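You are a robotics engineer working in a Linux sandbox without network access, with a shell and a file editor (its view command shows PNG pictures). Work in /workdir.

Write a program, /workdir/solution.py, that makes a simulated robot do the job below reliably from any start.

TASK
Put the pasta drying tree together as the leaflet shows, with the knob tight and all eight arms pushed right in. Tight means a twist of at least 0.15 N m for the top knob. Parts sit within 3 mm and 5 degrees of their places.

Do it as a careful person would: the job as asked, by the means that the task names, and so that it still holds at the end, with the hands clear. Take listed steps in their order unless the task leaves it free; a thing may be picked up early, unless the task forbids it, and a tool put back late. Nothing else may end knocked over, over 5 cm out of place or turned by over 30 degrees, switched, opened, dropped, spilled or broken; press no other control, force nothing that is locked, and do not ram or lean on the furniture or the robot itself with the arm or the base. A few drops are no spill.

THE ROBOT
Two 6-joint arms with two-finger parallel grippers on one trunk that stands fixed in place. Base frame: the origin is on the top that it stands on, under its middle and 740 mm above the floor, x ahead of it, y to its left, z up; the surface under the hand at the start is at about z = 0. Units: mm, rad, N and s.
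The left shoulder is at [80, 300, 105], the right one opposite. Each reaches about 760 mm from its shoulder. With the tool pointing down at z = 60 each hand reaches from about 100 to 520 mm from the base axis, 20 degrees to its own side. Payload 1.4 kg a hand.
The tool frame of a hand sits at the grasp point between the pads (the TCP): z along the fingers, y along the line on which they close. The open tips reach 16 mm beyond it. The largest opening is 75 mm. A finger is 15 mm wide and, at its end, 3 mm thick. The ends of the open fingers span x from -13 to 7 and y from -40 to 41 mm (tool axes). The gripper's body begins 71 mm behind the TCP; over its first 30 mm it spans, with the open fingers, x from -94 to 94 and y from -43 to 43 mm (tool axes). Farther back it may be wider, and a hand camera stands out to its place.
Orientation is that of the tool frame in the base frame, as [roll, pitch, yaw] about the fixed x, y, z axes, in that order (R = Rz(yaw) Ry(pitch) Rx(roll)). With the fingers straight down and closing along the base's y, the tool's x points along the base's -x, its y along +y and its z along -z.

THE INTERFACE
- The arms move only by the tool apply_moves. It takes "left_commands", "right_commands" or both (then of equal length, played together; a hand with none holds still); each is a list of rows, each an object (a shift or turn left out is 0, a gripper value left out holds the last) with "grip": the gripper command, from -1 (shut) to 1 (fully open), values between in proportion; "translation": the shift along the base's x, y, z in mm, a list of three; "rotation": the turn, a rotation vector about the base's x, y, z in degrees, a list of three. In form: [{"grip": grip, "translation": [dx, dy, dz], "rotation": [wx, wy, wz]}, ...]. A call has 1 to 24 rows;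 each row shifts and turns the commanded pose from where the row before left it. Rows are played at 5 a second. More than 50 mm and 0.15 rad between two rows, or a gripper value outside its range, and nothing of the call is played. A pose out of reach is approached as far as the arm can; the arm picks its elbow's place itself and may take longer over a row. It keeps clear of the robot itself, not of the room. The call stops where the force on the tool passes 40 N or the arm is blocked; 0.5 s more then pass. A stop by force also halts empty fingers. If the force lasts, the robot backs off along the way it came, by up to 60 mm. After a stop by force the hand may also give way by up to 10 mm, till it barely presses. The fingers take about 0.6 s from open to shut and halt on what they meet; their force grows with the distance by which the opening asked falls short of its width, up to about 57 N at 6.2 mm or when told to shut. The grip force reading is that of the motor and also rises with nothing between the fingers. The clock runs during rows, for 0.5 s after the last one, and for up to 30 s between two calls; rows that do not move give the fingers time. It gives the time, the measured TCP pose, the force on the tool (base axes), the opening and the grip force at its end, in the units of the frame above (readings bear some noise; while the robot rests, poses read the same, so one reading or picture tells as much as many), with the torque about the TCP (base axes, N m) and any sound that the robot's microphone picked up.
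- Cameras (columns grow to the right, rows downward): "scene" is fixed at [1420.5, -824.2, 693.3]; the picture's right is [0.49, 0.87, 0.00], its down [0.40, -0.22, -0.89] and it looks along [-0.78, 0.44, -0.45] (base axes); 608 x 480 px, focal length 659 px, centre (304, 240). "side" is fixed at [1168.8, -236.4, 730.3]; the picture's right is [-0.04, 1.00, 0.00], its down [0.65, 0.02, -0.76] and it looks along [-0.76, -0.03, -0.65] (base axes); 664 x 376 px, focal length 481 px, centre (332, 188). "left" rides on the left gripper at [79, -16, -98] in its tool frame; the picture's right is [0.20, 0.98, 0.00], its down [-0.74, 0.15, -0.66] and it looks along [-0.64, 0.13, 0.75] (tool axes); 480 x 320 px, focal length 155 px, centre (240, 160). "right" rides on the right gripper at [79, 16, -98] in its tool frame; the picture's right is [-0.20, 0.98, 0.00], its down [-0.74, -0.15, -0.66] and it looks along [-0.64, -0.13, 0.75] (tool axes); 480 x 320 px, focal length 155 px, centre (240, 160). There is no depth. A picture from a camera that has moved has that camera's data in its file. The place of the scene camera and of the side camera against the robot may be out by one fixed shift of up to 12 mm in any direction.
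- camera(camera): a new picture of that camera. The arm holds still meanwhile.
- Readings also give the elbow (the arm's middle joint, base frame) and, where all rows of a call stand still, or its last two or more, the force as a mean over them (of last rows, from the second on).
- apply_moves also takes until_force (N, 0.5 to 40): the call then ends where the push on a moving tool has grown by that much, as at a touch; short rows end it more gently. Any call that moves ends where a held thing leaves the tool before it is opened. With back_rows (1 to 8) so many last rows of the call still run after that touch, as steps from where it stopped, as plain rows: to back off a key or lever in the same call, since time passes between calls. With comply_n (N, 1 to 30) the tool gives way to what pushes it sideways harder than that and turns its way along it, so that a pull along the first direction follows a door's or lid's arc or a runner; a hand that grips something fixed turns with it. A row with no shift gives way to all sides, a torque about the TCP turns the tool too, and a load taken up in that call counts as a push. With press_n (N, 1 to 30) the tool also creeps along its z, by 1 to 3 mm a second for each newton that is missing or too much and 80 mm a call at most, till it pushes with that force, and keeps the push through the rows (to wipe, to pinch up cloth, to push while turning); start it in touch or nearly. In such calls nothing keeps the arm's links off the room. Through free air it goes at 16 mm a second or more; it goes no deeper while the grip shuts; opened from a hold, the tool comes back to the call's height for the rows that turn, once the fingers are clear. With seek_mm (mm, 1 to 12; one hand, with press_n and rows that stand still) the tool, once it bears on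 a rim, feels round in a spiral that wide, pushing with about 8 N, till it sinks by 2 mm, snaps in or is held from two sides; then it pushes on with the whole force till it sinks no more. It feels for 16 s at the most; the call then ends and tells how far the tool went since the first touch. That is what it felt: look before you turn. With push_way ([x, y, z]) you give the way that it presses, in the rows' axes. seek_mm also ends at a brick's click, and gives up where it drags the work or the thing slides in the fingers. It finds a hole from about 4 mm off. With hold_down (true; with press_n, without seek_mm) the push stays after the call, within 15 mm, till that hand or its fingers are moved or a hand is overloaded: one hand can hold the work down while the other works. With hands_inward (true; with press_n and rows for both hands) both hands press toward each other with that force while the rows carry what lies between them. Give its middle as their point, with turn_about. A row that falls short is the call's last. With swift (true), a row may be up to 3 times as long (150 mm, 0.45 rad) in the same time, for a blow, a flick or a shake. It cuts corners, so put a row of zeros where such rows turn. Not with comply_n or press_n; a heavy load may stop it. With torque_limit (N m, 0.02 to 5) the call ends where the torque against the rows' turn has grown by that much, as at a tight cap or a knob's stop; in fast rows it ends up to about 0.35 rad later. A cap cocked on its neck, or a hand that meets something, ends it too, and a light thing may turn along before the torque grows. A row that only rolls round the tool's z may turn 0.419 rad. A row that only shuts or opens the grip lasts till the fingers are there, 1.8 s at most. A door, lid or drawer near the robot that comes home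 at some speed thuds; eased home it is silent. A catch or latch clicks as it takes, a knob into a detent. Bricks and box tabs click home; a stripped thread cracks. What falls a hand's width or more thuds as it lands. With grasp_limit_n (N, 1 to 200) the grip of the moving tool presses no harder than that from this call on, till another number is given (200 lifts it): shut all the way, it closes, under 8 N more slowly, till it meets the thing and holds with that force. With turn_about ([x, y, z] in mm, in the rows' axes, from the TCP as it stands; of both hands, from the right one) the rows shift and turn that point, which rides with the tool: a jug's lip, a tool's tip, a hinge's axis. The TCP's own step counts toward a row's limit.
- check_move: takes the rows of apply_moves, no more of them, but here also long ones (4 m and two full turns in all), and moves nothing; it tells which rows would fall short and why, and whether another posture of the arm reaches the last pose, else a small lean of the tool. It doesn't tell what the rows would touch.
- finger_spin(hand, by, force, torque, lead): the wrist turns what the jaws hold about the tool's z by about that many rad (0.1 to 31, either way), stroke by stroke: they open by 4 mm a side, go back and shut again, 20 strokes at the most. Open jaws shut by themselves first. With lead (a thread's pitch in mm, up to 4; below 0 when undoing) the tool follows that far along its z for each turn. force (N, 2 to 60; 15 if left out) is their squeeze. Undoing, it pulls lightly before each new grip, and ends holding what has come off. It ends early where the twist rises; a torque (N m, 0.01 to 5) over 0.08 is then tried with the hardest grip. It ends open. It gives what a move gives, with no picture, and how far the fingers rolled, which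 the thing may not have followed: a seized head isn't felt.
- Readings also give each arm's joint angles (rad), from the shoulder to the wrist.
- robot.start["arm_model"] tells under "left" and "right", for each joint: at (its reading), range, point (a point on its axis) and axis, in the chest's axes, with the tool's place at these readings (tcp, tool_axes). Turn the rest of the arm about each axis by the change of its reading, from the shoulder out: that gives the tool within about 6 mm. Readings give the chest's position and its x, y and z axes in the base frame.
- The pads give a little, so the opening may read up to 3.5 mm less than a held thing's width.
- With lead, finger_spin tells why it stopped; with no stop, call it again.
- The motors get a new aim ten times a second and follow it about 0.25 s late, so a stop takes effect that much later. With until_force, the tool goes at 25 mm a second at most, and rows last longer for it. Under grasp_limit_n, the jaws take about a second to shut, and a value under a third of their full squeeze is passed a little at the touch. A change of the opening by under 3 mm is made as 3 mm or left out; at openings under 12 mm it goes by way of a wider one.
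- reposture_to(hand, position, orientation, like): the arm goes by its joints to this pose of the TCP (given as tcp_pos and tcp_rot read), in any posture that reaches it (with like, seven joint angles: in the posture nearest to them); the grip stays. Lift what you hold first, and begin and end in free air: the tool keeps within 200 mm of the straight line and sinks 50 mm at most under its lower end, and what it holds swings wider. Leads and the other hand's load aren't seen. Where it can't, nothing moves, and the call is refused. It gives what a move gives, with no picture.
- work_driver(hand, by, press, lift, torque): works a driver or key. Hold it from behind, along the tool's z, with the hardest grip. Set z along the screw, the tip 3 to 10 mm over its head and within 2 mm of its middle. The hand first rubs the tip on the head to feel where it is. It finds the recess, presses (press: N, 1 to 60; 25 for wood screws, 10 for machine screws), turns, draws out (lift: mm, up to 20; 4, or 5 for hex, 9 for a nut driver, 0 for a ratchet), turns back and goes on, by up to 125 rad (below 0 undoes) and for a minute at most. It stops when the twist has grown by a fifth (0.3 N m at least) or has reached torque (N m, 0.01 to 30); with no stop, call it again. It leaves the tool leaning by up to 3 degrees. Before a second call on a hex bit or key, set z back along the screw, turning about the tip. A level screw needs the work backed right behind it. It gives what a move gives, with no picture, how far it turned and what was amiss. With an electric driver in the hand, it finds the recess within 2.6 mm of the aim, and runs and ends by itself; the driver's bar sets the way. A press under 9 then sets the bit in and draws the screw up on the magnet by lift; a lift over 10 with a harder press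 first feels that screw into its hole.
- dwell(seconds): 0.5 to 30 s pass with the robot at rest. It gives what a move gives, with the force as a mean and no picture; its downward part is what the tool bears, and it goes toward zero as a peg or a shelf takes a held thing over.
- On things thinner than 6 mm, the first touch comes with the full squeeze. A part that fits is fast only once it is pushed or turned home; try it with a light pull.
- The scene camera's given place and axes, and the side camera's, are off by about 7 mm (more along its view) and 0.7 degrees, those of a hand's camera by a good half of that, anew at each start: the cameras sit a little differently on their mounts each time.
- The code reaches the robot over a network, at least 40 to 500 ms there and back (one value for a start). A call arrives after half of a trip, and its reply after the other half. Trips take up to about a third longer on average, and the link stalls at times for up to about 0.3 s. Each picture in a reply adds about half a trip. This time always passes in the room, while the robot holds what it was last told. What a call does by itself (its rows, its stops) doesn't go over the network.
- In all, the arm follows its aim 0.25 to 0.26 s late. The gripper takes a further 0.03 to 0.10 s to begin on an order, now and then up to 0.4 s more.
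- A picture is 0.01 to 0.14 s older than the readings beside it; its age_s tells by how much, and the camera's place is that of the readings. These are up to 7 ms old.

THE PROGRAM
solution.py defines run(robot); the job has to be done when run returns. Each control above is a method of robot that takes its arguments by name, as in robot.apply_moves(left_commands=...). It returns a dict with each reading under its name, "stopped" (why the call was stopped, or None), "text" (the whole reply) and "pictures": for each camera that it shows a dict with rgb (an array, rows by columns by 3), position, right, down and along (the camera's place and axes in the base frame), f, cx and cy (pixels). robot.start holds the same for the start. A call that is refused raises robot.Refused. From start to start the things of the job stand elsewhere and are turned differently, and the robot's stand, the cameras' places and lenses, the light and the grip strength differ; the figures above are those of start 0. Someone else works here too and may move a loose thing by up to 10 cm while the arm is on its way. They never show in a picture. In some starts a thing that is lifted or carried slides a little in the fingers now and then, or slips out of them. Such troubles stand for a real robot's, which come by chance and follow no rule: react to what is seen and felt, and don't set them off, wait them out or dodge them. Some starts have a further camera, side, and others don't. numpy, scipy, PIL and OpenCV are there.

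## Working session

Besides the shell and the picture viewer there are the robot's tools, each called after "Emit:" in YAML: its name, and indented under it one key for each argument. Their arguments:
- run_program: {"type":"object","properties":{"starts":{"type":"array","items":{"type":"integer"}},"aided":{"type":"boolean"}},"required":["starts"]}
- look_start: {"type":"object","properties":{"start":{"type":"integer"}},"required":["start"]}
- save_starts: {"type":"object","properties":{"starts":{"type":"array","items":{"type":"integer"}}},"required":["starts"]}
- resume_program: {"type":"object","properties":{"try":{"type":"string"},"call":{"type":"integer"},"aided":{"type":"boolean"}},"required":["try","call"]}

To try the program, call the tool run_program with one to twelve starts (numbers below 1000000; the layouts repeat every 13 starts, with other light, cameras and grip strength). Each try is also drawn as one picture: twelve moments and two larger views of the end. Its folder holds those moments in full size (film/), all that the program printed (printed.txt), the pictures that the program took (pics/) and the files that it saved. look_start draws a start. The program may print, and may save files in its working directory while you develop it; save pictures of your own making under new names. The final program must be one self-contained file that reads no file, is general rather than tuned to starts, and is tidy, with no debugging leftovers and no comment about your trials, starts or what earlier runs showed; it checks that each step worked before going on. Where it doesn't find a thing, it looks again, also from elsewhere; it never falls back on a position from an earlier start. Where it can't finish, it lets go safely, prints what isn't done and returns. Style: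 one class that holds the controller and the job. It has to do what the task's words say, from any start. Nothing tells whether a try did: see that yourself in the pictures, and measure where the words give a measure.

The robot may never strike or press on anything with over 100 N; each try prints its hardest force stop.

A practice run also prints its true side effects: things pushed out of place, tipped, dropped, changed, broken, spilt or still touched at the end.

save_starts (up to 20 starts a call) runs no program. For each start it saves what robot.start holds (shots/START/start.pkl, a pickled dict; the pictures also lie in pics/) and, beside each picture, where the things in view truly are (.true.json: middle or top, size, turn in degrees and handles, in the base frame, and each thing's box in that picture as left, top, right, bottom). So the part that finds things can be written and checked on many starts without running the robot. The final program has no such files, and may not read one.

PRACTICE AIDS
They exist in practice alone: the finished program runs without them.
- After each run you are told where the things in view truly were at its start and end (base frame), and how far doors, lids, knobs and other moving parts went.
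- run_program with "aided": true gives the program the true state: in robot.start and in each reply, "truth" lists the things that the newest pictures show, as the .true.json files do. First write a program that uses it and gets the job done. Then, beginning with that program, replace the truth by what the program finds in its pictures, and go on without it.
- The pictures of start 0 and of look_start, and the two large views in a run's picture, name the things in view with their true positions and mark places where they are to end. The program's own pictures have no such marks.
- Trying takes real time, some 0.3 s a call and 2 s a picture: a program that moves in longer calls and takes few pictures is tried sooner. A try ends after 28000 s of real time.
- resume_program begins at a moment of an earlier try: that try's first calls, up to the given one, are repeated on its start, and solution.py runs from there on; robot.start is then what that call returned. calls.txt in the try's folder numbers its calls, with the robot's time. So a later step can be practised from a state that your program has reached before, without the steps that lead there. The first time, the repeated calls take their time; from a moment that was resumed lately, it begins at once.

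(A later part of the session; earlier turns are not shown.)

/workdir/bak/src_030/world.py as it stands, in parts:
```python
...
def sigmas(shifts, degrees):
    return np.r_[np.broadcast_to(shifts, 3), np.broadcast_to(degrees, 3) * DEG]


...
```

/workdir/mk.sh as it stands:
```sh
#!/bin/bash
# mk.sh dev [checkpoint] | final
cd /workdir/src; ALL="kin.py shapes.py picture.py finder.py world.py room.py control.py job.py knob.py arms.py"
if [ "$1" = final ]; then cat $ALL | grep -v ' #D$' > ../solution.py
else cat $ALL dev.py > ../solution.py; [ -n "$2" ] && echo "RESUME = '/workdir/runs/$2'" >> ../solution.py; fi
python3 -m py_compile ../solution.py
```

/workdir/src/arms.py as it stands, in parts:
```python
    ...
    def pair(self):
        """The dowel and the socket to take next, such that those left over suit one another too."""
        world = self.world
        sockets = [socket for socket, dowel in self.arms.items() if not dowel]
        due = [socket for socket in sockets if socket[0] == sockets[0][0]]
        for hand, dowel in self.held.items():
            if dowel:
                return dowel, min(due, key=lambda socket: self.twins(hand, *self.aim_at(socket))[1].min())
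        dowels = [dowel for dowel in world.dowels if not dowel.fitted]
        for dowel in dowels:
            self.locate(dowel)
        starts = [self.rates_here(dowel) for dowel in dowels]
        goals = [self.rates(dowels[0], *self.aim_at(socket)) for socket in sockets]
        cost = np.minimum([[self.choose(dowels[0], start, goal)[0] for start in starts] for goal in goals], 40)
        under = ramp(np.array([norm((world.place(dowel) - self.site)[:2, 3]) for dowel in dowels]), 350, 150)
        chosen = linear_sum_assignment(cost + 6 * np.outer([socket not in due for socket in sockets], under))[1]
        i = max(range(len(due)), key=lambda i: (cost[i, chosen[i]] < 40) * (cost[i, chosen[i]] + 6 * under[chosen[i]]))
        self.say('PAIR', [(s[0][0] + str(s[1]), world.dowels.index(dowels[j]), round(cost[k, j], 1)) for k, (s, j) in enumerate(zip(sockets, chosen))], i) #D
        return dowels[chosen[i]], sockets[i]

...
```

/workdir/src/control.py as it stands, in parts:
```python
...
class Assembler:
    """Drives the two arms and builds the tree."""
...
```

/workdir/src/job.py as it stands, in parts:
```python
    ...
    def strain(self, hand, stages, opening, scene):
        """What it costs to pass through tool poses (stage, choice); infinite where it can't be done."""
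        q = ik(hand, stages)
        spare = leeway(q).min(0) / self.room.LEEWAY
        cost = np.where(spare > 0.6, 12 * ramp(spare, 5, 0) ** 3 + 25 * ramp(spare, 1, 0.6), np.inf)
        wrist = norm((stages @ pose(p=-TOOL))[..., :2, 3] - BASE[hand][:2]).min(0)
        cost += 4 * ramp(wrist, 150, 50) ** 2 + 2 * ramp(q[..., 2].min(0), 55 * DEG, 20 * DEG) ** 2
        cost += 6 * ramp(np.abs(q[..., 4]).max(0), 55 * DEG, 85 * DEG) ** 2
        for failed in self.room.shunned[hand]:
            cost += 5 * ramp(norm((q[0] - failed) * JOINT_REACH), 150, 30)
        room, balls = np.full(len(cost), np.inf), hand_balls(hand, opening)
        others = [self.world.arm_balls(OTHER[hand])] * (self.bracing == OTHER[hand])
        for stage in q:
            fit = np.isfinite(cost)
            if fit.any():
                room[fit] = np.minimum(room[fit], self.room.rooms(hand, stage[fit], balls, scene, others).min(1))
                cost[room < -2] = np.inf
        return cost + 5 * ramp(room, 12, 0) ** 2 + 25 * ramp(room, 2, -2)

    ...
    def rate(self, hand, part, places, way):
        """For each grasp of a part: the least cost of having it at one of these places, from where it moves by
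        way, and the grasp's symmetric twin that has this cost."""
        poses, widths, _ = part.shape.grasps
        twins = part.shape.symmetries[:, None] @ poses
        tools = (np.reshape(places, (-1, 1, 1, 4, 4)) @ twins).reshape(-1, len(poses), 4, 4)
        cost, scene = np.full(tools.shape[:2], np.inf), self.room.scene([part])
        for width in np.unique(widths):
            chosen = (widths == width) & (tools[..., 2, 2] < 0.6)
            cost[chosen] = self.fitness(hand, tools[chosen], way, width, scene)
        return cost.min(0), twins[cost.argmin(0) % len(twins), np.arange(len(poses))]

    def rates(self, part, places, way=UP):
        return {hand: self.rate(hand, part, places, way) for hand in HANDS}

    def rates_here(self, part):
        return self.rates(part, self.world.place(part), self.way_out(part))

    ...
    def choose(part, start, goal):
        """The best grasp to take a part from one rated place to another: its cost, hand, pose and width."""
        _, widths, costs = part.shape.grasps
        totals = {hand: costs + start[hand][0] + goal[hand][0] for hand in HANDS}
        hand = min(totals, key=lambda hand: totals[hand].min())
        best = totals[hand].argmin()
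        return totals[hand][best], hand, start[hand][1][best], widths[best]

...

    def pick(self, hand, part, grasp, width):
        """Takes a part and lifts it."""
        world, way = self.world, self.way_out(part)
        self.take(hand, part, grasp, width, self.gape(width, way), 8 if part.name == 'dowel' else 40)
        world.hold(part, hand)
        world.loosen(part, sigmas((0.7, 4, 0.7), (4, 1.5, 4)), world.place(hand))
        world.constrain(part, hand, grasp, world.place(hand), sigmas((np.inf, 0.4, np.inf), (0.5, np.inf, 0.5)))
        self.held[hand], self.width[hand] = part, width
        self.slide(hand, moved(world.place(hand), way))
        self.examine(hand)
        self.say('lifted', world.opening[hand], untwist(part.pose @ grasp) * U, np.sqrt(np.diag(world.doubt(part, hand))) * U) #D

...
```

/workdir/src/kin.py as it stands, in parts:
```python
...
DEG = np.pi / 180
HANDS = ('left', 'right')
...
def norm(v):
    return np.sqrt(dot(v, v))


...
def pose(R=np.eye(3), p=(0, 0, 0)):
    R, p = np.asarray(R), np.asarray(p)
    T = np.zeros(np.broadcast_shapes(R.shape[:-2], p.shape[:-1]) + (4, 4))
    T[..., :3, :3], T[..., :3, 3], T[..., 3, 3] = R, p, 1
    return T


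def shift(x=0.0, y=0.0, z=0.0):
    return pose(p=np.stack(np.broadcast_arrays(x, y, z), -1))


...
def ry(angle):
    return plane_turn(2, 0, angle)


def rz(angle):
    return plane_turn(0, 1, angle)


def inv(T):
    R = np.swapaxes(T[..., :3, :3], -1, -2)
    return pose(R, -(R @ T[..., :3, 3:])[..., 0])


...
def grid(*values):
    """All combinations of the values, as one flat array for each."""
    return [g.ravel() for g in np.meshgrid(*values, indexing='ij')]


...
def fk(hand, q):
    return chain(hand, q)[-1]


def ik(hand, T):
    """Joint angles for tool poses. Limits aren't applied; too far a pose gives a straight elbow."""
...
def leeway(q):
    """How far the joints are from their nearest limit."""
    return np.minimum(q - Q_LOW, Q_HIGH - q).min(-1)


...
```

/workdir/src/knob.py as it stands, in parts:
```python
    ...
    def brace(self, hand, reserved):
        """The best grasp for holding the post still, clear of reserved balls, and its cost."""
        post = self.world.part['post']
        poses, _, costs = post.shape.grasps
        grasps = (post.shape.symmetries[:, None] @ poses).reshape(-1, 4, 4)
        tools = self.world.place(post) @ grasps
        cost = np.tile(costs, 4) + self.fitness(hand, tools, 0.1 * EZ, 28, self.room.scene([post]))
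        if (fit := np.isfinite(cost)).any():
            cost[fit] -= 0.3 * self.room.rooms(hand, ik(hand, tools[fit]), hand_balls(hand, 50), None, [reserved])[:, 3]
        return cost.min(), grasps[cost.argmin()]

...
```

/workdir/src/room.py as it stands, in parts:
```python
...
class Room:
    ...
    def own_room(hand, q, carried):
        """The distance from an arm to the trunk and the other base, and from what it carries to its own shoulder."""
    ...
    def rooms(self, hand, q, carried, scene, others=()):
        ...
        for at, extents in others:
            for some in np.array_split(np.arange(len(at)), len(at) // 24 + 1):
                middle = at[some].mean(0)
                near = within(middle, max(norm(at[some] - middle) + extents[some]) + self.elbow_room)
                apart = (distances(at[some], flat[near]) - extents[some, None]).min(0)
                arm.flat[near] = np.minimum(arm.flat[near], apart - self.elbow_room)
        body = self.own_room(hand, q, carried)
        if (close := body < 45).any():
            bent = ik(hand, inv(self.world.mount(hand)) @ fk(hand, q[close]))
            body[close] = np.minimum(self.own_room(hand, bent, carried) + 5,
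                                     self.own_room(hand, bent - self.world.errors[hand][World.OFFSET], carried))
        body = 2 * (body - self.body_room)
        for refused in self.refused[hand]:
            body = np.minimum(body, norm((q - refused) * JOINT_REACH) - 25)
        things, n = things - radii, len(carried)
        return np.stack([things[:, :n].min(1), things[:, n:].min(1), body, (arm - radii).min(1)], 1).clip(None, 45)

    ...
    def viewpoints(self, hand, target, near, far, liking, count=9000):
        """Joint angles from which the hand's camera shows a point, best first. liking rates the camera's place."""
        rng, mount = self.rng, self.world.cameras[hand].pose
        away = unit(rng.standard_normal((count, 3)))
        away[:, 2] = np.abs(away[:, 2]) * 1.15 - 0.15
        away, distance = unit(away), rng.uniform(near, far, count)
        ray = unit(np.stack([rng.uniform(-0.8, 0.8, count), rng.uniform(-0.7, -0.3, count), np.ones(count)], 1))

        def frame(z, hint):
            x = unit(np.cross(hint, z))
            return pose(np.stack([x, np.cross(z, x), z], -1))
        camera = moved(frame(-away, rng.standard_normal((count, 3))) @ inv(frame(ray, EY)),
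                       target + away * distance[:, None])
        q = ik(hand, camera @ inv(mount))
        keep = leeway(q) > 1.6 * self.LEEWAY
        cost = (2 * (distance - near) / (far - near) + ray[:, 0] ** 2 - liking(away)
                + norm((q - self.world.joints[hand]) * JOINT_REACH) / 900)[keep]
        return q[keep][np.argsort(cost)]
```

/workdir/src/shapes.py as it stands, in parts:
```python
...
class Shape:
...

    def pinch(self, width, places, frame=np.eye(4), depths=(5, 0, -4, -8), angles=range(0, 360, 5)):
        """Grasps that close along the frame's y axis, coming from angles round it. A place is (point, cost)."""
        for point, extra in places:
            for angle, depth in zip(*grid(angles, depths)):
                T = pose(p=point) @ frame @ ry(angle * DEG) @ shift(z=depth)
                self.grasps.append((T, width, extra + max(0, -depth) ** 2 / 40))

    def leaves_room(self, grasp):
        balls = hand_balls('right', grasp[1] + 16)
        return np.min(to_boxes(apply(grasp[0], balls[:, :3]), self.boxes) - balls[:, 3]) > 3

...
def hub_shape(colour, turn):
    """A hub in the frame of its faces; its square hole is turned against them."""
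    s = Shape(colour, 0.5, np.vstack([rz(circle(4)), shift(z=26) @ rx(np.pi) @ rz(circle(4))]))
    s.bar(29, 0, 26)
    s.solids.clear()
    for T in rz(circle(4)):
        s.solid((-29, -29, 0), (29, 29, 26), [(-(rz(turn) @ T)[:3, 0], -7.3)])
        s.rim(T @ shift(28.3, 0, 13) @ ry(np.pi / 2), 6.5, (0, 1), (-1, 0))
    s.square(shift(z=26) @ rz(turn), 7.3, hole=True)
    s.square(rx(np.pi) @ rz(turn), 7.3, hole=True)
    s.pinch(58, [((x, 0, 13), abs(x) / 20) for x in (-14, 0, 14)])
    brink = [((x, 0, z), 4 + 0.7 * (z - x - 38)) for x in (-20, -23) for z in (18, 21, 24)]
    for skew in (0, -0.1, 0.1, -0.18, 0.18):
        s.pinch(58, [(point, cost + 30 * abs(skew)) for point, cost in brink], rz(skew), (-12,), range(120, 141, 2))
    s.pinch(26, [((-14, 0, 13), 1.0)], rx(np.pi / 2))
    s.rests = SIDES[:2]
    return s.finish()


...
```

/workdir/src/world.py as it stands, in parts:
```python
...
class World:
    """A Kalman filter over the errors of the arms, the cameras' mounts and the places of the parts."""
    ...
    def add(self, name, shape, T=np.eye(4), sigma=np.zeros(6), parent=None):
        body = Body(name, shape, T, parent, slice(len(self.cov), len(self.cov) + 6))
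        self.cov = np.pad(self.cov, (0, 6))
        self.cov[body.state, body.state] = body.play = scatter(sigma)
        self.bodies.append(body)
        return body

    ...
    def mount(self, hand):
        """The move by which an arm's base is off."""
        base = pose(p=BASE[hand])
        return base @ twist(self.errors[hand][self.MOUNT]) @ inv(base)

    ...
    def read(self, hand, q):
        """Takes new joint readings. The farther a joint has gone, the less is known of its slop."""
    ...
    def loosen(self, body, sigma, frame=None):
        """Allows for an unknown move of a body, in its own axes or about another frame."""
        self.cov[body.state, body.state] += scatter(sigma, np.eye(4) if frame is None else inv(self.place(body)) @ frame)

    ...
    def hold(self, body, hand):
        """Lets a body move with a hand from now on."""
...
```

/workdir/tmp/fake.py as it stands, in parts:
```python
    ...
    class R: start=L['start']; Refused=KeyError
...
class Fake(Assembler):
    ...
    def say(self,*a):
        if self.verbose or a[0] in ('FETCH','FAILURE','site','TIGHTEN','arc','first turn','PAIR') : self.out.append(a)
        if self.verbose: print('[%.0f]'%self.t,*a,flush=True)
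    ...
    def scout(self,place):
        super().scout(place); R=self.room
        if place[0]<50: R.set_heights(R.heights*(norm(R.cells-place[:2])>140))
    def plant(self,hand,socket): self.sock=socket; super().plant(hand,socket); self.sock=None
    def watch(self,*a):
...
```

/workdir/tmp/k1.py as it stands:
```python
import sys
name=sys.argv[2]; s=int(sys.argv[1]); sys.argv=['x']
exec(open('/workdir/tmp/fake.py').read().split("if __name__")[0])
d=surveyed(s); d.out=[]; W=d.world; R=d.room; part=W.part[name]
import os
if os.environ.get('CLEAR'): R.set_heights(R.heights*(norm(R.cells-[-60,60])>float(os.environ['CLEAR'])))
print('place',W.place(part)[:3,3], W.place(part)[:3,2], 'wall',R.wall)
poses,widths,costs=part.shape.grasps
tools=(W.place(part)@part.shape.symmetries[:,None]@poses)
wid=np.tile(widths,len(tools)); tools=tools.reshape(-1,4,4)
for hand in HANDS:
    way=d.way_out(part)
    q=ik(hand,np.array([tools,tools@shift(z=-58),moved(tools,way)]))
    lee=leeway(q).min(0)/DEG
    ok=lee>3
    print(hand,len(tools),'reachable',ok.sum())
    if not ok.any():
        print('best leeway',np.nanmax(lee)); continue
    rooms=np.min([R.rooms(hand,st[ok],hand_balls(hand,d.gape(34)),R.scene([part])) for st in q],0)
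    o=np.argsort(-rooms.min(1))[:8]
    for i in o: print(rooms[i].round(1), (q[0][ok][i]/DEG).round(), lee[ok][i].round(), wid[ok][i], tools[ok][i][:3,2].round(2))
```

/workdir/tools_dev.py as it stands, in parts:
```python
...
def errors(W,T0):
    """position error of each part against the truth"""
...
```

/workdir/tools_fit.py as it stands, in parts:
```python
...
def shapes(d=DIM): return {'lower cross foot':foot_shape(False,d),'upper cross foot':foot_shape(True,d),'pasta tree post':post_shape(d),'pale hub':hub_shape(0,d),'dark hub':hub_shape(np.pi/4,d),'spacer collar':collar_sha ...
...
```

```bash
cd /workdir; cat src/world.py
```

```text
# ---------------------------------------------------------------- what is known of the world

class Body:
    """A part or a camera. Its pose is held relative to its parent: the table (None), a hand or another body."""

    def __init__(self, name, shape, T, parent, state):
        self.name, self.shape, self.pose, self.parent, self.state = name, shape, T, parent, state
        self.play = np.zeros((6, 6))
        self.found = self.fitted = False
        self.misses = 0

    def stack(self):
        """The body and those that it rests on."""
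        return [self] + (self.parent.stack() if isinstance(self.parent, Body) else [])

    def root(self):
        return self.stack()[-1]


class World:
    """A Kalman filter over the errors of the arms, the cameras' mounts and the places of the parts."""

    # An arm's errors: its mount, and for each joint an offset, flex, play and an unforeseeable rest; link lengths.
    MOUNT, OFFSET, FLEX, PLAY, SLOP, LENGTHS = (slice(6 * i, 6 * i + 6) for i in range(6))
    SLOP_SIGMA = np.array([0.12, 0.08, 0.08, 0.12, 0.15, 0.2]) * DEG
    ARM_SIGMA = np.r_[sigmas(2.5, 0.25), np.array([1, 1.5, 1.5, 2, 2, 2]) * DEG, np.full(6, 1e-4 * DEG),
                      np.full(6, 0.15 * DEG), SLOP_SIGMA, np.full(6, 0.7)]

    def __init__(self, start, rng):
        self.rng = rng
        self.cov = np.diag(np.tile(self.ARM_SIGMA, 2) ** 2)
        stand = np.vstack([np.vstack([adjoint(pose(p=-BASE[hand])), np.zeros((30, 6))]) for hand in HANDS])
        self.cov += stand @ np.diag(sigmas(2, (0.8, 0.8, 0.1)) ** 2) @ stand.T
        self.errors = {hand: np.zeros(36) for hand in HANDS}
        self.joints = {hand: ik(hand, read_pose(start, hand)) for hand in HANDS}
        self.opening = {hand: start[hand + '_gripper_width'] for hand in HANDS}
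        self.bodies, self.cameras, self.mounts, self.hints = [], {}, {}, {}
        self.table_tones, self.calibrations = {}, dict.fromkeys(HANDS, 0)
        for name, shot in sorted(start['pictures'].items(), key=lambda item: item[0] in HANDS):
            T = Picture(shot).pose
            if name in HANDS:
                self.mounts[name] = inv(read_pose(start, name)) @ T
                self.cameras[name] = self.add(name, None, self.mounts[name], sigmas((2.7, 2.7, 4.5), 0.3), name)
            else:
                self.cameras[name] = self.add(name, None, T, sigmas((8, 8, 12), 0.6))
        self.part = {name: self.add(name, shape) for name, shape in (
            ('lower foot', foot_shape(False)), ('upper foot', foot_shape(True)), ('post', post_shape()),
            ('pale hub', hub_shape('pale', 0)), ('collar', collar_shape()),
            ('dark hub', hub_shape('dark', np.pi / 4)), ('knob', knob_shape()))}
        dowel, racks = dowel_shape(), [self.add('rack', rack_shape()) for _ in range(2)]
        self.dowels = [self.add('dowel', dowel, shift(x, 0, 18) @ rx(np.pi / 2), sigmas((0.5, 0.3, 1.5), 0.3), rack)
                       for rack in racks for x in (-48, -16, 16, 48)]

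    def add(self, name, shape, T=np.eye(4), sigma=np.zeros(6), parent=None):
        body = Body(name, shape, T, parent, slice(len(self.cov), len(self.cov) + 6))
        self.cov = np.pad(self.cov, (0, 6))
        self.cov[body.state, body.state] = body.play = scatter(sigma)
        self.bodies.append(body)
        return body

    @property
    def parts(self):
        """The things whose place is known."""
        return [body for body in self.bodies if body.root().found]

    @staticmethod
    def arm_state(hand):
        return slice(0, 36) if hand == 'left' else slice(36, 72)

    def mount(self, hand):
        """The move by which an arm's base is off."""
        base = pose(p=BASE[hand])
        return base @ twist(self.errors[hand][self.MOUNT]) @ inv(base)

    def arm(self, hand, q):
        """The tool's true pose at these readings, and how it moves with each of the arm's errors."""
        e, load = self.errors[hand], weight_torques(chain(hand, q))
        lean = np.tanh(load / 50)
        links = LINKS.copy()
        stretched = ((1, 0), (2, 0), (2, 2), (3, 0), (3, 2), (4, 2))
        links[tuple(zip(*stretched))] += e[self.LENGTHS]
        base, mount = pose(p=BASE[hand]), self.mount(hand)
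        bent = q + e[self.OFFSET] + e[self.FLEX] * load + e[self.PLAY] * lean + e[self.SLOP]
        frames = [mount @ F for F in chain(hand, bent, links)]
        turns = screws(frames)
        slides = np.array([np.r_[frames[i - 1][:3, axis], 0, 0, 0] for i, axis in stretched]).T
        return frames[-1], np.hstack([adjoint(mount @ base), turns, turns * load, turns * lean, turns, slides])

    def readings_for(self, hand, T):
        """The joint readings at which the tool truly has this pose."""
        q = wanted = ik(hand, T)
        for _ in range(3):
            q = q + wanted - ik(hand, self.arm(hand, q)[0])
        return q

    def place(self, thing):
        """The pose of a body or a hand in the base frame."""
        if thing is None:
            return np.eye(4)
        if thing in HANDS:
            return self.arm(thing, self.joints[thing])[0]
        return self.place(thing.parent) @ thing.pose

    def sway(self, thing):
        """The small move, in the base frame, that each error in the state gives a body or a hand."""
        if isinstance(thing, Body):
            J = self.sway(thing.parent)
            J[:, thing.state] = adjoint(self.place(thing))
            return J
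        J = np.zeros((6, len(self.cov)))
        if thing:
            J[:, self.arm_state(thing)] = self.arm(thing, self.joints[thing])[1]
        return J

    def relative(self, body, to):
        """How the errors move a body against another thing, in the body's own frame."""
        return adjoint(inv(self.place(body))) @ (self.sway(body) - self.sway(to))

    def doubt(self, body, to=None):
        H = self.relative(body, to)
        return H @ self.cov @ H.T

    def read(self, hand, q):
        """Takes new joint readings. The farther a joint has gone, the less is known of its slop."""
        change = np.abs(q - self.joints[hand])
        kept = np.exp(-change / 0.3 - 0.25 * np.tanh(change / (0.4 * DEG)))
        rows = np.arange(72)[self.arm_state(hand)][self.SLOP]
        self.errors[hand][self.SLOP] *= kept
        self.cov[rows] *= kept[:, None]
        self.cov[:, rows] *= kept
        self.cov[rows, rows] += self.SLOP_SIGMA ** 2 * (1 - kept ** 2)
        self.joints[hand] = q

    def loosen(self, body, sigma, frame=None):
        """Allows for an unknown move of a body, in its own axes or about another frame."""
        self.cov[body.state, body.state] += scatter(sigma, np.eye(4) if frame is None else inv(self.place(body)) @ frame)

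    def jog(self, body, scale=1.0):
        """Allows for a nudge, by which a body and those that it rests on have moved within their play."""
        for link in body.stack():
            self.cov[link.state, link.state] += link.play * (scale if link is body.root() else min(scale, 1.5)) ** 2

    def hold(self, body, hand):
        """Lets a body move with a hand from now on."""
        H = self.relative(body, hand)
        body.pose, body.parent = inv(self.place(hand)) @ self.place(body), hand
        self.cov[body.state] = H @ self.cov
        self.cov[:, body.state] = self.cov @ H.T
        body.play = scatter(sigmas((1, 0.1, 1), (0.4, 1.5, 0.4)), inv(body.pose))
        body.found, body.fitted = True, False

    def reset(self, body, parent, T, sigma, play):
        """Forgets where a body was and puts it at a pose relative to a parent."""
        body.pose, body.parent, body.play, body.found, body.misses = T, parent, play, True, 0
        self.cov[body.state] = 0
        self.cov[:, body.state] = 0
        self.loosen(body, sigma)

    def lay(self, body, T, sigma):
        """Takes a body to lie on the table at about this pose."""
        level = pose(p=apply(T, body.shape.middle))
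        self.reset(body, None, T, sigmas(0.2, 0.1), scatter(sigmas((1, 1, 0), (0, 0, 0.7)), inv(T) @ level))
        self.loosen(body, sigma, level)

    def lose(self, body):
        """Gives up a body's place, and so that of all that rests on it."""
        self.reset(body, None, self.place(body), np.zeros(6), body.play)
        body.found = body.fitted = False

    def correct(self, H, information, pull):
        """A Kalman step for a measurement of H times the errors, in information form."""
        spread = self.cov @ H.T
        gain = spread @ np.linalg.inv(np.eye(len(H)) + information @ H @ spread)
        step = gain @ pull
        self.cov -= gain @ information @ spread.T
        self.cov = (self.cov + self.cov.T) / 2
        for hand in HANDS:
            self.errors[hand] += step[self.arm_state(hand)]
        for body in self.bodies:
            body.pose = body.pose @ twist(step[body.state])

    def constrain(self, body, to, frame, wanted, sigma):
        """Takes it as known that a frame on a body has the wanted pose, in the axes with a finite sigma."""
        T = self.place(body) @ frame
        information = np.diag(1 / sigma ** 2)
        self.correct(adjoint(inv(frame)) @ self.relative(body, to), information, information @ untwist(inv(T) @ wanted))

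    def arm_balls(self, hand):
        return arm_balls(chain(hand, ik(hand, self.place(hand))), hand_balls(hand, self.opening[hand]))

    def screen(self, name, without=(), camera=None):
        """A test of which points in a camera's frame are hidden from it by the robot or by parts."""
        arms = [hand for hand in HANDS if camera is None or hand != name]
        camera = self.place(self.cameras[name]) if camera is None else camera
        eye, fingers = camera[:3, 3], 2 * len(FINGER_BALLS)
        covers = [(part.shape, inv(self.place(part)), -0.3) for part in self.parts if part not in without]
        covers += [(fingers_shape(round(self.opening[hand], 1)),
                    self.cameras[hand].pose @ inv(camera) if hand == name else inv(self.place(hand)),
                    1.2 if hand == name else 2.5) for hand in HANDS if hand not in without]
        balls = np.vstack([STAND_BALLS] + [np.column_stack(self.arm_balls(hand))[fingers:] for hand in arms])
        centres, radii = balls[:, :3], balls[:, 3]
        apart = norm(centres - eye) > radii + 25

        def hidden(points):
            points = apply(camera, points)
            mask = (to_segment(centres[apart], eye, points) < radii[apart]).any(1)
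            for shape, back, grow in covers:
                mask[~mask] = shape.hides(apply(back, eye), apply(back, points[~mask]), grow)
            return mask
        return hidden

    def shows(self, hand, tool, points):
        """The share of the points that a hand's camera would have in view, or in front of it, from a tool pose."""
        camera = tool @ self.cameras[hand].pose
        seen = apply(inv(camera), points)
        within = (np.abs(seen[:, 0]) < 1.35 * seen[:, 2]) & (np.abs(seen[:, 1]) < 0.93 * seen[:, 2])
        return np.mean(within & ~self.screen(hand, camera=camera)(seen - 24 * unit(seen)))

    def covered(self, name, picture):
        """The pixels in which the robot sees itself."""
        coarse = np.stack(np.meshgrid(*[np.arange(0, n, 4) for n in picture.size]), -1)
        rays = unit(np.concatenate([coarse - picture.centre, np.full(coarse.shape[:2] + (1,), picture.f)], -1))
        mask = self.screen(name, self.parts)(3000 * rays.reshape(-1, 3)).reshape(coarse.shape[:2])
        return cv2.resize(np.uint8(mask), None, fx=4, fy=4)[:picture.size[1], :picture.size[0]] > 0

    def develop(self, name, shot):
        """Makes a picture ready for matching, and takes the arm's readings from it. Until a camera has had a good
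        look at the table, the least red tone just in front of the robot is taken for the table's."""
        picture = Picture(shot)
        if name in HANDS:
            self.read(name, ik(name, picture.pose @ inv(self.mounts[name])))
        count, tones = self.table_tones.get(name, (1000, (-0.19, -0.17, 4.8)))
        if count < 15000:
            near = norm(picture.on_plane(self.place(self.cameras[name])) - [170, -170]) < 270
            shown = picture.tones[near & ~self.covered(name, picture) & (picture.tones[..., 2] > 3.7)]
            table = shown[shown[:, 0] < np.percentile(shown[:, 0], 25) + 0.05] if len(shown) else shown
            if len(table) > count:
                self.table_tones[name] = count, tones = len(table), np.median(table, 0)
        picture.classify(tones)
        return picture

    def take(self, H, fit, X, floor):
        """Corrects the filter by a fit, allowing for errors that all its edges have in common."""
        view = adjoint(inv(X))
        distance = norm(X[:3, 3])
        common = np.diag(floor ** 2) + view @ np.diag(sigmas((0, 0, 0.003 * distance), 0.04) ** 2) @ view.T
        soften = np.linalg.inv(np.eye(6) + fit[2] @ common)
        self.correct(H, soften @ fit[2], soften @ fit[3])

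    def see_fingers(self, hand, picture):
        """Learns how a hand's camera sits from where it shows the fingers."""
        camera = self.cameras[hand]
        H, X = -adjoint(inv(self.place(hand))) @ (self.sway(camera) - self.sway(hand)), inv(camera.pose)
        fit = match(picture, fingers_shape(round(self.opening[hand], 1)), X, H @ self.cov @ H.T,
                    self.screen(hand, [hand]), self.rng)
        if fit and fit[1] > 0.7:
            self.take(H, fit, X, sigmas(1.2, 0.6))
            self.calibrations[hand] += 1

    def together(self, parts):
        """The shape of some parts as they lie, in the first one's frame."""
        back = inv(self.place(parts[0]))
        return Group([(part.shape, back @ self.place(part)) for part in parts]) if parts[1:] else parts[0].shape

    def family(self, root):
        """A body and all that rests on it."""
        return [root] + [body for body in self.bodies if root in body.stack()[1:]]

    def see_parts(self, name, picture, parts, share=0.6, length=20, floor=sigmas(0.15, 0.15)):
        """Matches parts as one, and takes the fit if that share of their edges is found. Gives the share found,
        or None if too little is in view."""
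        camera, T = self.cameras[name], self.place(parts[0])
        X = inv(self.place(camera)) @ T
        H = adjoint(inv(T)) @ (np.mean([self.sway(part) for part in parts], 0) - self.sway(camera))
        fit = match(picture, self.together(parts), X, H @ self.cov @ H.T + scatter(sigmas(0.2, 0.2)),
                    self.screen(name, parts), self.rng)
        self.fits[parts[0] if len(parts) < 2 or parts[0].name == 'rack' and floor[0] < 1 else self.cameras[name]] = fit and (round(fit[1], 2), round(fit[4])) #D
        if not fit or fit[4] < max(length, 45 * (fit[1] <= share)):
            return None
        if fit[1] > share:
            self.take(H, fit, X, floor)
        return fit[1]

    def see(self, name, picture):
        """Corrects the filter by all that a picture shows, the clearest things first. Gives the parts seen."""
        if name in HANDS and self.calibrations[name] < 3 and self.opening[name] > 70:
            self.see_fingers(name, picture)
        camera = self.cameras[name]
        back = inv(self.place(camera))

        def rank(part):
            seen = apply(back @ self.place(part), part.shape.edges[::9, 0])
            shown = (seen[:, 2] > 20) & picture.inside(picture.project(seen))
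            return np.sum(shown / np.maximum(norm(seen), 80) ** 2) * (0.1 if part.name == 'dowel' else 1)

        def blur(part):
            H = adjoint(shift(*-part.shape.middle))[:3] @ self.relative(part, camera)
            return picture.f * np.sqrt(np.trace(H @ self.cov @ H.T)) / norm(apply(back @ self.place(part), part.shape.middle))
        self.fits, self.events = {}, [] #D
        ranks = {part: rank(part) for part in self.parts}
        shown = sorted((part for part in ranks if ranks[part] > 0), key=ranks.get, reverse=True)
        lying = [part for part in shown if part.root().parent is None]
        unsure = min(map(blur, lying), default=0)
        if unsure > 1.2 and (self.see_parts(name, picture, lying, 0.5, 150, sigmas(2, 0.5)) or 0) <= 0.5 and unsure > 5:
            return set()
        self.unsure = unsure #D
        racks = list(dict.fromkeys(part.parent for part in lying if part.root().name == 'rack'))
        groups = [self.family(rack) for rack in racks]
        groups = [[part] for part in shown if part.name != 'dowel'] + groups + [[p] for p in shown if p.name == 'dowel']
        shares = {group[0]: self.see_parts(name, picture, group) for group in groups}
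        for group in groups:
            part = group[0]
            if shares[part] is not None and shares[part] <= 0.6 and part.parent not in racks:
                cov = self.cov.copy()
                was, first = self.place(part), self.fits[part] #D
                self.jog(part, 4)
                if (self.see_parts(name, picture, group, 0.75, 50 + 40 * len(group)) or 0) > 0.75:
                    shares[part] = 1
                    self.events.append(('nudged', part.name, first, self.fits[part], untwist(inv(was) @ self.place(part)) * U)) #D
                else:
                    self.cov = cov
            if shares[part] is not None:
                part.misses = 0 if shares[part] > 0.6 else part.misses + (shares[part] < 0.45)
        self.discover(name, picture)
        return {part for part in shares if (shares[part] or 0) > 0.6}

    def discover(self, name, picture):
        """Looks for what isn't found, or is missed at its place, among the patches that nothing known explains."""
        roots = [body for body in self.bodies if body.shape and body.parent is None]
        sought = [body for body in roots if not body.found or body.misses > 1]
        if not sought:
            return
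        camera = self.cameras[name]
        unsure = [part for root in sought for part in self.family(root)]

        def finder():
            J = self.sway(camera)
            return Finder(picture, self.place(camera), J @ self.cov @ J.T, self.screen(name, unsure))
        kinds = {'dowel': self.dowels[0].shape, **{body.name: self.together(self.family(body)) for body in roots + sought[::-1]}}
        self.hints[name] = []
        for outline, tone in list(finder().patches([(p.shape, self.place(p)) for p in self.parts if p not in unsure])):
            kind, T, fit = finder().identify(outline, tone, kinds, self.rng) or (None, None, None)
            body = next((body for body in sought if body.name == kind), None)
            if body:
                self.events.append(('found', kind, round(fit[1], 2), body.found, apply(T, kinds[kind].middle))) #D
                self.lay(body, T, Finder.ANYWHERE)
                self.take(self.relative(body, camera), fit, inv(self.place(camera)) @ T, sigmas(0.5, 0.5))
                sought.remove(body)
            else:
                self.hints[name].append(finder().ground(centroid(outline), 15))
```

```bash
cd /workdir; ./py - <<'E'
import re
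s=open('src/shapes.py').read()
a=s.index("    def pinch("); b=s.index("    def leaves_room")
s=s[:a]+'''    def pinch(self, width, places, frame=np.eye(4), depths=(5, 0, -4, -8), angles=range(0, 360, 5), skew=0):
        """Grasps that close along the frame's y axis, coming from angles round it. A place is (point, cost). If the
        fingers come askew, they turn the part square as they close."""
        for point, extra in places:
            for angle, depth in zip(*grid(angles, depths)):
                T, square = pose(p=point) @ rz(np.array([skew, 0])) @ frame @ ry(angle * DEG) @ shift(z=depth)
                self.grasps.append((T, width, extra + max(0, -depth) ** 2 / 40 + 30 * abs(skew), inv(T) @ square))

'''+s[b:]
s=s.replace("        s.pinch(58, [(point, cost + 30 * abs(skew)) for point, cost in brink], rz(skew), (-12,), range(120, 141, 2))","        s.pinch(58, brink, depths=(-12,), angles=range(120, 141, 2), skew=skew)")
open('src/shapes.py','w').write(s)
s=open('src/job.py').read()
s=s.replace("poses, widths, _ = part.shape.grasps","poses, widths, *_ = part.shape.grasps")
s=s.replace("""its cost, hand, pose and width.\"\"\"
        _, widths, costs = part.shape.grasps""","""its cost, hand, pose, width and squaring.\"\"\"
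        _, widths, costs, squarings = part.shape.grasps""")
s=s.replace("start[hand][1][best], widths[best]","start[hand][1][best], widths[best], squarings[best]")
s=s.replace("def pick(self, hand, part, grasp, width):","def pick(self, hand, part, grasp, width, squaring):")
s=s.replace("""        world.hold(part, hand)
        world.loosen(part, sigmas((0.7, 4""","""        world.hold(part, hand)
        part.pose, grasp = inv(squaring) @ part.pose, grasp @ squaring
        world.loosen(part, sigmas((0.7, 4""")
s=s.replace("""        spare = leeway(q).min(0) / self.room.LEEWAY
""","""        spare = leeway(self.world.rough_readings(hand, stages)).min(0) / self.room.LEEWAY
""")
open('src/job.py','w').write(s)
s=open('src/knob.py').read()
s=s.replace("poses, _, costs = post.shape.grasps","poses, _, costs, _ = post.shape.grasps")
open('src/knob.py','w').write(s)
s=open('src/world.py').read()
s=s.replace('''    def place(self, thing):''','''    def rough_readings(self, hand, tools):
        """The same for many poses at once, allowing only for the largest errors."""
        return ik(hand, inv(self.mount(hand)) @ tools) - self.errors[hand][self.OFFSET]

    def place(self, thing):''')
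open('src/world.py','w').write(s)
s=open('src/room.py').read()
s=s.replace("""            bent = ik(hand, inv(self.world.mount(hand)) @ fk(hand, q[close]))
            body[close] = np.minimum(self.own_room(hand, bent, carried) + 5,
                                     self.own_room(hand, bent - self.world.errors[hand][World.OFFSET], carried))""","""            read = self.world.rough_readings(hand, fk(hand, q[close]))
            body[close] = np.minimum(self.own_room(hand, read, carried),
                                     self.own_room(hand, read + self.world.errors[hand][World.OFFSET], carried) + 5)""")
s=s.replace("keep = leeway(q) > 1.6 * self.LEEWAY","keep = (leeway(q) > 1.6 * self.LEEWAY) & (q[:, 2] > 38 * DEG)")
open('src/room.py','w').write(s)
s=open('tmp/k1.py').read()
s=s.replace("poses,widths,costs=","poses,widths,costs,_=").replace("lee=leeway(q).min(0)/DEG","lee=leeway(W.rough_readings(hand,fk(hand,q))).min(0)/DEG")
open('tmp/k1.py','w').write(s)
s=open('tmp/fake.py').read()
s=s.replace("(norm(R.cells-place[:2])>140))","(norm(R.cells-place[:2])>140)*(norm(R.cells-[-60,60])>130))")
s=s.replace("    def plant(self","""    def choose(self,part,start,goal):
        r=Assembler.choose(part,start,goal); h=r[1]; t=part.shape.grasps[2]+start[h][0]+goal[h][0]; b=t.argmin(); self.split=(h,round(start[h][0][b],1),round(goal[h][0][b],1),{k:(round(start[k][0].min(),1),round(goal[k][0].min(),1)) for k in HANDS}); return r
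    def fetch(self,part,goals,way=Assembler.UP):
        if self.verbose and not any(self.held.values()): self.choose(part,self.rates_here(part),self.rates(part,goals,way)); self.say('SPLIT',self.split,self.world.place(part)[:3,3].round())
        return super().fetch(part,goals,way)
    def plant(self""")
open('tmp/fake.py','w').write(s)
E
(./py tmp/fake.py 25 10 > tmp/o1.txt 2>&1 &) ; timeout 560 ./py tmp/fake.py -v 11 > tmp/o2.txt 2>&1; grep -E "SPLIT|PAIR|PLANT |site" tmp/o2.txt | cut -c1-250;  cut -c1-1000 tmp/o1.txt
```

```text
[0] site 5.048241175647491 305 -85 165.0 []
[0] SPLIT ('right', 1.2, 0.7, {'left': (1.1, 0.9), 'right': (0.8, 0.6)}) [ 427. -133.   -0.]
[27] SPLIT ('right', 0.7, 0.7, {'left': (inf, 1.0), 'right': (0.6, 0.6)}) [ 243. -231.    0.]
[77] SPLIT ('right', 2.4, 0.3, {'left': (inf, 0.0), 'right': (1.9, 0.0)}) [ 639. -272.   14.]
[140] SPLIT ('right', 2.9, 6.3, {'left': (24.0, 0.0), 'right': (0.0, 0.0)}) [ 377. -338.   -0.]
[222] SPLIT ('left', 2.7, 2.0, {'left': (1.5, 0.6), 'right': (1.0, 1.3)}) [ 125. -168.    0.]
[290] SPLIT ('right', 3.3, 0.9, {'left': (inf, 0.0), 'right': (0.0, 0.0)}) [ 600. -647.   -0.]
[357] SPLIT ('left', 1.3, 2.4, {'left': (0.0, 0.0), 'right': (30.0, 0.0)}) [-101.   52.   -0.]
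[913] PAIR [('p0', 1, 7.6), ('p1', 2, 6.9), ('p2', 5, 24.0), ('p3', 3, 4.9), ('d0', 7, 10.1), ('d1', 4, 30.9), ('d2', 6, 14.2), ('d3', 0, 3.8)] 2
[913] SPLIT ('right', 14.9, 4.5, {'left': (inf, 0.4), 'right': (3.3, 4.0)}) [ 696. -465.   18.]
[950] PLANT right ('pale hub', 2) ['right', 'left'] [  0.6   0.  -30. ] [ 69.78  -4.44 110.8   21.05  44.54 -45.69]
[997] PAIR [('p0', 1, 7.6), ('p1', 2, 7.0), ('p3', 3, 4.8), ('d0', 7, 10.1), ('d1', 6, 13.9), ('d2', 4, 10.3), ('d3', 0, 3.8)] 1
[997] SPLIT ('right', 1.5, 3.9, {'left': (0.3, 4.6), 'right': (0.6, 3.8)}) [183.  91.  18.]
[1024] PLANT right ('pale hub', 1) ['right', 'left'] [  0.6   0.  -30. ] [  3.61  10.9   90.3   49.87 -55.16  33.95]
[1071] PAIR [('p0', 1, 7.6), ('p3', 3, 5.0), ('d0', 7, 10.2), ('d1', 6, 13.9), ('d2', 4, 10.3), ('d3', 0, 3.8)] 0
[1071] SPLIT ('left', 1.5, 4.5, {'left': (0.4, 4.1), 'right': (0.7, 3.1)}) [169. 120.  18.]
[1106] PLANT left ('pale hub', 0) ['left', 'right'] [  0.6   0.  -30. ] [-82.7   30.46  66.6   33.87 -42.51  51.13]
[1153] PAIR [('p3', 3, 5.3), ('d0', 7, 11.1), ('d1', 6, 13.8), ('d2', 4, 10.3), ('d3', 0, 3.7)] 0
[1153] SPLIT ('left', 1.9, 3.0, {'left': (0.0, 1.3), 'right': (0.0, 1.0)}) [198.  63.  18.]
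[1178] PLANT left ('pale hub', 3) ['left', 'right'] [  0.6   0.  -30. ] [-70.28 -30.32 146.27 -11.45  13.64  98.72]
[1225] PAIR [('d0', 7, 10.8), ('d1', 6, 13.8), ('d2', 4, 10.3), ('d3', 0, 3.7)] 1
[1225] SPLIT ('right', 2.3, 7.0, {'left': (inf, 1.5), 'right': (1.5, 7.0)}) [ 682. -436.   18.]
[1252] PLANT right ('dark hub', 1) ['right', 'left'] [  0.6  -0.  -30. ] [ 16.12   7.67  84.1   44.89 -55.72  30.48]
[1300] PAIR [('d0', 7, 11.4), ('d2', 4, 10.3), ('d3', 0, 3.7)] 0
[1300] SPLIT ('right', 3.2, 5.6, {'left': (inf, 16.4), 'right': (0.4, 1.5)}) [ 667. -407.   18.]
[1331] PLANT right ('dark hub', 0) ['right', 'left'] [  0.6  -0.  -30. ] [ 27.85 -24.82 101.89  57.4   18.47  88.4 ]
[1378] PAIR [('d2', 4, 10.3), ('d3', 0, 3.7)] 0
[1378] SPLIT ('right', 2.7, 4.1, {'left': (inf, 4.5), 'right': (1.9, 2.7)}) [ 710. -493.   18.]
[1416] PLANT right ('dark hub', 2) ['right', 'left'] [  0.6   0.  -30. ] [ 65.07 -18.04  99.99  45.88  -3.29 -65.98]
[1463] PAIR [('d3', 0, 3.7)] 0
[1463] SPLIT ('left', 0.5, 1.6, {'left': (0.1, 1.5), 'right': (0.0, inf)}) [155. 148.  18.]
[1497] PLANT left ('dark hub', 3) ['left', 'right'] [  0.6   0.  -30. ] [-91.61  13.3   80.88  38.26 -45.87  67.89]
== 11 cpu 234 robot 1563 STEP lay the lower foot 1 | site 305 -85 165[] | SPLIT ('right', 1.2, 0.7, {'left': (1.1, 0.9), 'right': (0.8, 0.6)}) [ 427. -133.   -0.] | lower foot:r 4.7 | TAKE right lower foot [  36.7    -0.     23.97 -179.84    0.      
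```

```bash
cd /workdir; sleep 240; cut -c1-1000 tmp/o1.txt; ./mk.sh dev; cp -r src bak/src_038
```

```text
Not done: push in arm 4, push in arm 5, push in arm 6, push in arm 7, push in arm 8, ch
== 10 cpu 504 robot 1293 site 305 -100 75[] | lower foot:r 4.0 | upper foot:r 4.3 | post:r 4.2 | pale hub:r 14.0 | collar:r 6.1 | dark hub:r 6.8 | knob:r 11.6 | first turn 13 | TIGHTEN left 24 -11.8 | TIGHTEN right 19 -11.8 | arc 24 | Pp2 | dowel:r 7.5 | Pp3 | dowel:l 6.5 | Pp0 | dowel:l 4.3 | Pp1 | dowel:l inf/inf | cr | cr | cr | cr | dowel:l inf/inf | cr | cr | cr | cr | dowel:l inf/inf | cr | cr | cr | cr | dowel:l inf/inf | cr | cr | cr | cr | FAILURE there is no way to grasp the dowel | Pp1 | dowel:l inf/inf | cr | cr | cr | cr | dowel:l inf/inf | cr | cr | cr | cr | dowel:l inf/inf | cr | cr | cr | cr | dowel:l inf/inf | cr | cr | cr | cr | FAILURE there is no way to grasp the dowel
```

```bash
cd /workdir; pkill -f fake.py; ./py - <<'E'
s=open('src/arms.py').read()
s=s.replace("""        cost = np.minimum([[self.choose(dowels[0], start, goal)[0] for start in starts] for goal in goals], 40)
""","""        taking, leaving = ([min(rated[hand][0].min() for hand in HANDS) for rated in some] for some in (starts, goals))
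        cost = np.minimum([[self.choose(dowels[0], start, goal)[0] for start in starts] for goal in goals],
                          25 + np.add.outer(np.minimum(leaving, 50), np.minimum(taking, 50)))
""")
s=s.replace("(cost[i, chosen[i]] < 40) * (cost","(cost[i, chosen[i]] < 75) * (cost")
open('src/arms.py','w').write(s)
E
(./py tmp/fake.py 25 > tmp/o1.txt 2>&1 &) ; timeout 560 ./py tmp/fake.py -v 10 > tmp/o2.txt 2>&1; grep -E "SPLIT|PAIR|PLANT |site" tmp/o2.txt | cut -c1-250 | sed -n '1p;9,26p';  cut -c1-1000 tmp/o1.txt
```

```text
[0] site 4.505076548583348 305 -100 75.0 []
[946] PAIR [('p0', 7, 4.6), ('p1', 5, 8.8), ('p2', 6, 7.5), ('p3', 2, 75.6), ('d0', 4, 4.5), ('d1', 0, 7.9), ('d2', 3, 76.5), ('d3', 1, 14.6)] 1
[946] SPLIT ('left', 2.7, 4.5, {'left': (0.7, 4.3), 'right': (0.7, 5.6)}) [153. 145.  18.]
[975] PLANT left ('pale hub', 1) ['left'] [  0.59  -0.01 -29.99] [-81.98  33.6   61.81  35.1  -41.97  51.76]
[1019] PAIR [('p0', 7, 4.8), ('p2', 6, 7.5), ('p3', 2, 75.6), ('d0', 4, 4.5), ('d1', 0, 7.7), ('d2', 3, 76.5), ('d3', 1, 14.6)] 1
[1019] SPLIT ('right', 1.4, 4.4, {'left': (0.5, 4.7), 'right': (0.7, 3.9)}) [176. 123.  18.]
[1056] PLANT right ('pale hub', 2) ['right', 'left'] [  0.6   0.  -30. ] [  3.39   6.53  96.02  41.98 -52.29  39.13]
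[1104] PAIR [('p0', 7, 4.9), ('p3', 3, 75.6), ('d0', 4, 4.5), ('d1', 0, 7.7), ('d2', 2, 76.5), ('d3', 1, 14.6)] 0
[1104] SPLIT ('left', 1.9, 2.6, {'left': (0.0, 0.8), 'right': (0.0, 1.0)}) [200. 101.  18.]
[1130] PLANT left ('pale hub', 0) ['left', 'right'] [  0.6  -0.  -30. ] [-76.49 -24.75 133.     8.69   0.19 103.81]
[1177] PAIR [('p3', 2, 75.6), ('d0', 4, 4.5), ('d1', 0, 7.7), ('d2', 3, 76.5), ('d3', 1, 14.6)] 0
[1177] SPLIT ('left', inf, inf, {'left': (inf, 0.6), 'right': (inf, 4.0)}) [ 717. -415.   18.]
[1255] PAIR [('p3', 2, 75.6), ('d0', 4, 4.5), ('d1', 0, 7.7), ('d2', 3, 76.5), ('d3', 1, 14.6)] 0
[1255] SPLIT ('left', inf, inf, {'left': (inf, 0.6), 'right': (inf, 4.0)}) [ 717. -415.   18.]
== 10 cpu 527 robot 1318 STEP lay the lower foot 1 | site 305 -100 75[] | SPLIT ('right', 0.6, 0.7, {'left': (inf, 1.0), 'right': (0.6, 0.6)}) [ 330. -170.    0.] | lower foot:r 4.1 | TAKE right lower foot [-36.     0.    24.     0.   180.01   0.  ] 
== 25 cpu 429 robot 1612 site 410 -130 59[] | lower foot:r 4.5 | upper foot:r 4.6 | post:r 5.2 | pale hub:r 12.9 | collar:l inf/13.5 | collar:l 2.5 | dark hub:r 40.2/45.2 | cr | cr | cr | cr | dark hub:r 40.2/45.3 | cr | cr | cr | cr | dark hub:r 40.2/45.4 | knob:l inf/inf | cl | cl | cl | cl | knob:l inf/41.4 | cl | cl | cl | cl | knob:l inf/41.4 | knob:r 1.8 | first turn 12 | TIGHTEN left 23 -4.9 | TIGHTEN right 23 4.6 | arc 23 | Pp2 | dowel:r 8.6 | Pp0 | dowel:l 7.7 | Pp1 | dowel:l 5.9 | Pp3 | dowel:l 4.9 | Pd3 | dowel:r 14.7/46.0 | Pd2 | dowel:r 14.5/48.3 | Pd1 | dowel:r 9.3 | Pd0 | dowel:l 5.8 | cr | cl
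```

```bash
cd /workdir; ./py - <<'E'
s=open('src/arms.py').read()
s=s.replace("""        chosen = linear_sum_assignment(cost + 6 * np.outer([socket not in due for socket in sockets], under))[1]
""","""        later = np.array([socket not in due for socket in sockets])[:, None]
        chosen = linear_sum_assignment(np.where(later, 0.6 * cost + 6 * under, cost))[1]
""")
open('src/arms.py','w').write(s)
E
(./py tmp/fake.py 6 7 > tmp/o1.txt 2>&1 &) ; timeout 560 ./py tmp/fake.py -v 10 > tmp/o2.txt 2>&1; grep -E "SPLIT|PAIR|PLANT |site" tmp/o2.txt | cut -c1-250 | sed -n '18,34p';  cut -c1-1000 tmp/o1.txt
```

```text
[1178] PAIR [('p3', 4, 5.1), ('d0', 2, 76.5), ('d1', 0, 7.7), ('d2', 3, 76.5), ('d3', 1, 14.6)] 0
[1178] SPLIT ('left', 2.6, 2.2, {'left': (0.9, 0.6), 'right': (0.0, 4.0)}) [129. 166.  18.]
[1204] PLANT left ('pale hub', 3) ['left', 'right'] [  0.6  -0.  -30. ] [-38.55 -23.68 143.71 -16.45   2.16 -95.94]
[1252] PAIR [('d0', 2, 76.5), ('d1', 0, 7.9), ('d2', 3, 76.5), ('d3', 1, 14.6)] 3
[1252] SPLIT ('right', 7.0, 4.0, {'left': (inf, 3.4), 'right': (6.4, 2.7)}) [ 690. -398.   18.]
[1289] PLANT right ('dark hub', 3) ['right', 'left'] [  0.6   0.  -30. ] [ 64.97 -18.4   99.07  49.2    1.2  -66.09]
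[1336] PAIR [('d0', 3, 76.5), ('d1', 2, 27.4), ('d2', 0, 14.3)] 1
[1336] SPLIT ('right', 19.9, 3.9, {'left': (inf, 18.6), 'right': (19.9, 1.6)}) [ 717. -415.   18.]
[1366] PLANT right ('dark hub', 1) ['right', 'left'] [  0.6   0.  -30. ] [ -5.68 -28.73 115.16  38.97 -30.34  70.25]
[1413] PAIR [('d0', 3, 30.3), ('d2', 0, 13.9)] 0
[1413] SPLIT ('left', inf, inf, {'left': (inf, 1.5), 'right': (3.8, inf)}) [ 745. -432.   18.]
== 10 cpu 483 robot 1483 STEP lay the lower foot 1 | site 305 -100 75[] | SPLIT ('right', 0.6, 0.7, {'left': (inf, 1.0), 'right': (0.6, 0.6)}) [ 330. -170.    0.] | lower foot:r 4.1 | TAKE right lower foot [-36.     0.    24.     0.   180.01   0.  ] 
== 6 cpu 392 robot 1628 site 305 -100 75[] | lower foot:r 4.1 | upper foot:r 4.3 | post:r 4.3 | pale hub:r 13.8 | collar:r 10.4 | dark hub:r 5.7 | knob:l inf/inf | cl | cl | cl | cl | knob:r 3.0 | first turn 12 | FAILURE there is no free way for the right arm | first turn 9 | TIGHTEN left 24 -11.8 | TIGHTEN right 18 -11.8 | arc 24 | Pp0 | dowel:r 7.3 | FAILURE there is no free way for the right arm | Pp0 | dowel:r 7.8 | Pp3 | dowel:l 7.6 | unwatched dowel | Pp1 | dowel:r 10.0 | Pp2 | dowel:l 5.5 | Pd1 | dowel:r 32.0/49.0 | cr | cr | cr | cr | dowel:r 32.0/48.9 | Pd0 | dowel:r 15.9/70.5 | Pd3 | dowel:r 16.6/43.2 | Pd2 | dowel:l 3.7 | unwatched dowel | cr | cr
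== 7 cpu 84 robot 1101 site 395 -115 59[] | lower foot:r 5.2 | upper foot:r 5.3 | post:r 4.0 | pale hub:r 11.3 | collar:r 6.1 | dark hub:r 10.7 | knob:r 6.9 | first turn 7 | TIGHTEN left 23 -4.8 | TIGHTEN right 22 4.3 | arc 23 | Pp0 | dowel:r 6.9 | Pp2 | dowel:r 9.0 | Pp3 | dowel:l 6.7 | Pp1 | dowel:l 4.2 | Pd0 | dowel:r 12.7 | Pd1 | dowel:r 7.0 | Pd3 | dowel:r 8.3 | Pd2 | dowel:l 3.5 | cr | cr
```

```bash
cd /workdir; grep -E "FETCH|FAIL|Not done|CHECK" tmp/o2.txt | grep -v "^==" | tail -12 | cut -c1-200; ./mk.sh dev; rm -rf bak/src_038; cp -r src bak/src_038
```

```text
[1019] FETCH dowel direct 7.3 right detour inf None
[1104] FETCH dowel direct 7.2 left detour inf None
[1178] FETCH dowel direct 5.1 left detour inf None
[1252] FETCH dowel direct 14.6 right detour 34.6 (18.0, 'right', array([ 358.14, -337.77,    6.  ]))
[1336] FETCH dowel direct 27.4 right detour 44.4 (27.7, 'right', array([ 322.96, -316.73,    6.  ]))
[1413] FETCH dowel direct inf left detour 49.2 (32.6, 'right', array([111.22, -51.78,   6.  ]))
[1430] FETCH dowel direct inf left detour 45.0 (26.1, 'right', array([109.53, -73.47,   6.  ]))
[1444] FETCH dowel direct inf left detour 1026.9 (21.9, 'right', array([ 395.23, -343.26,    6.  ]))
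[1460] FETCH dowel direct inf left detour 38.9 (21.9, 'right', array([103.28, -70.86,   6.  ]))
[1480] FAILURE there is no free way for the right arm
[1483] FAILURE there is no free way for the right arm
Not done: push in arm 7, push in arm 8, check the arms. At the last try there is no free way for the right arm.
```

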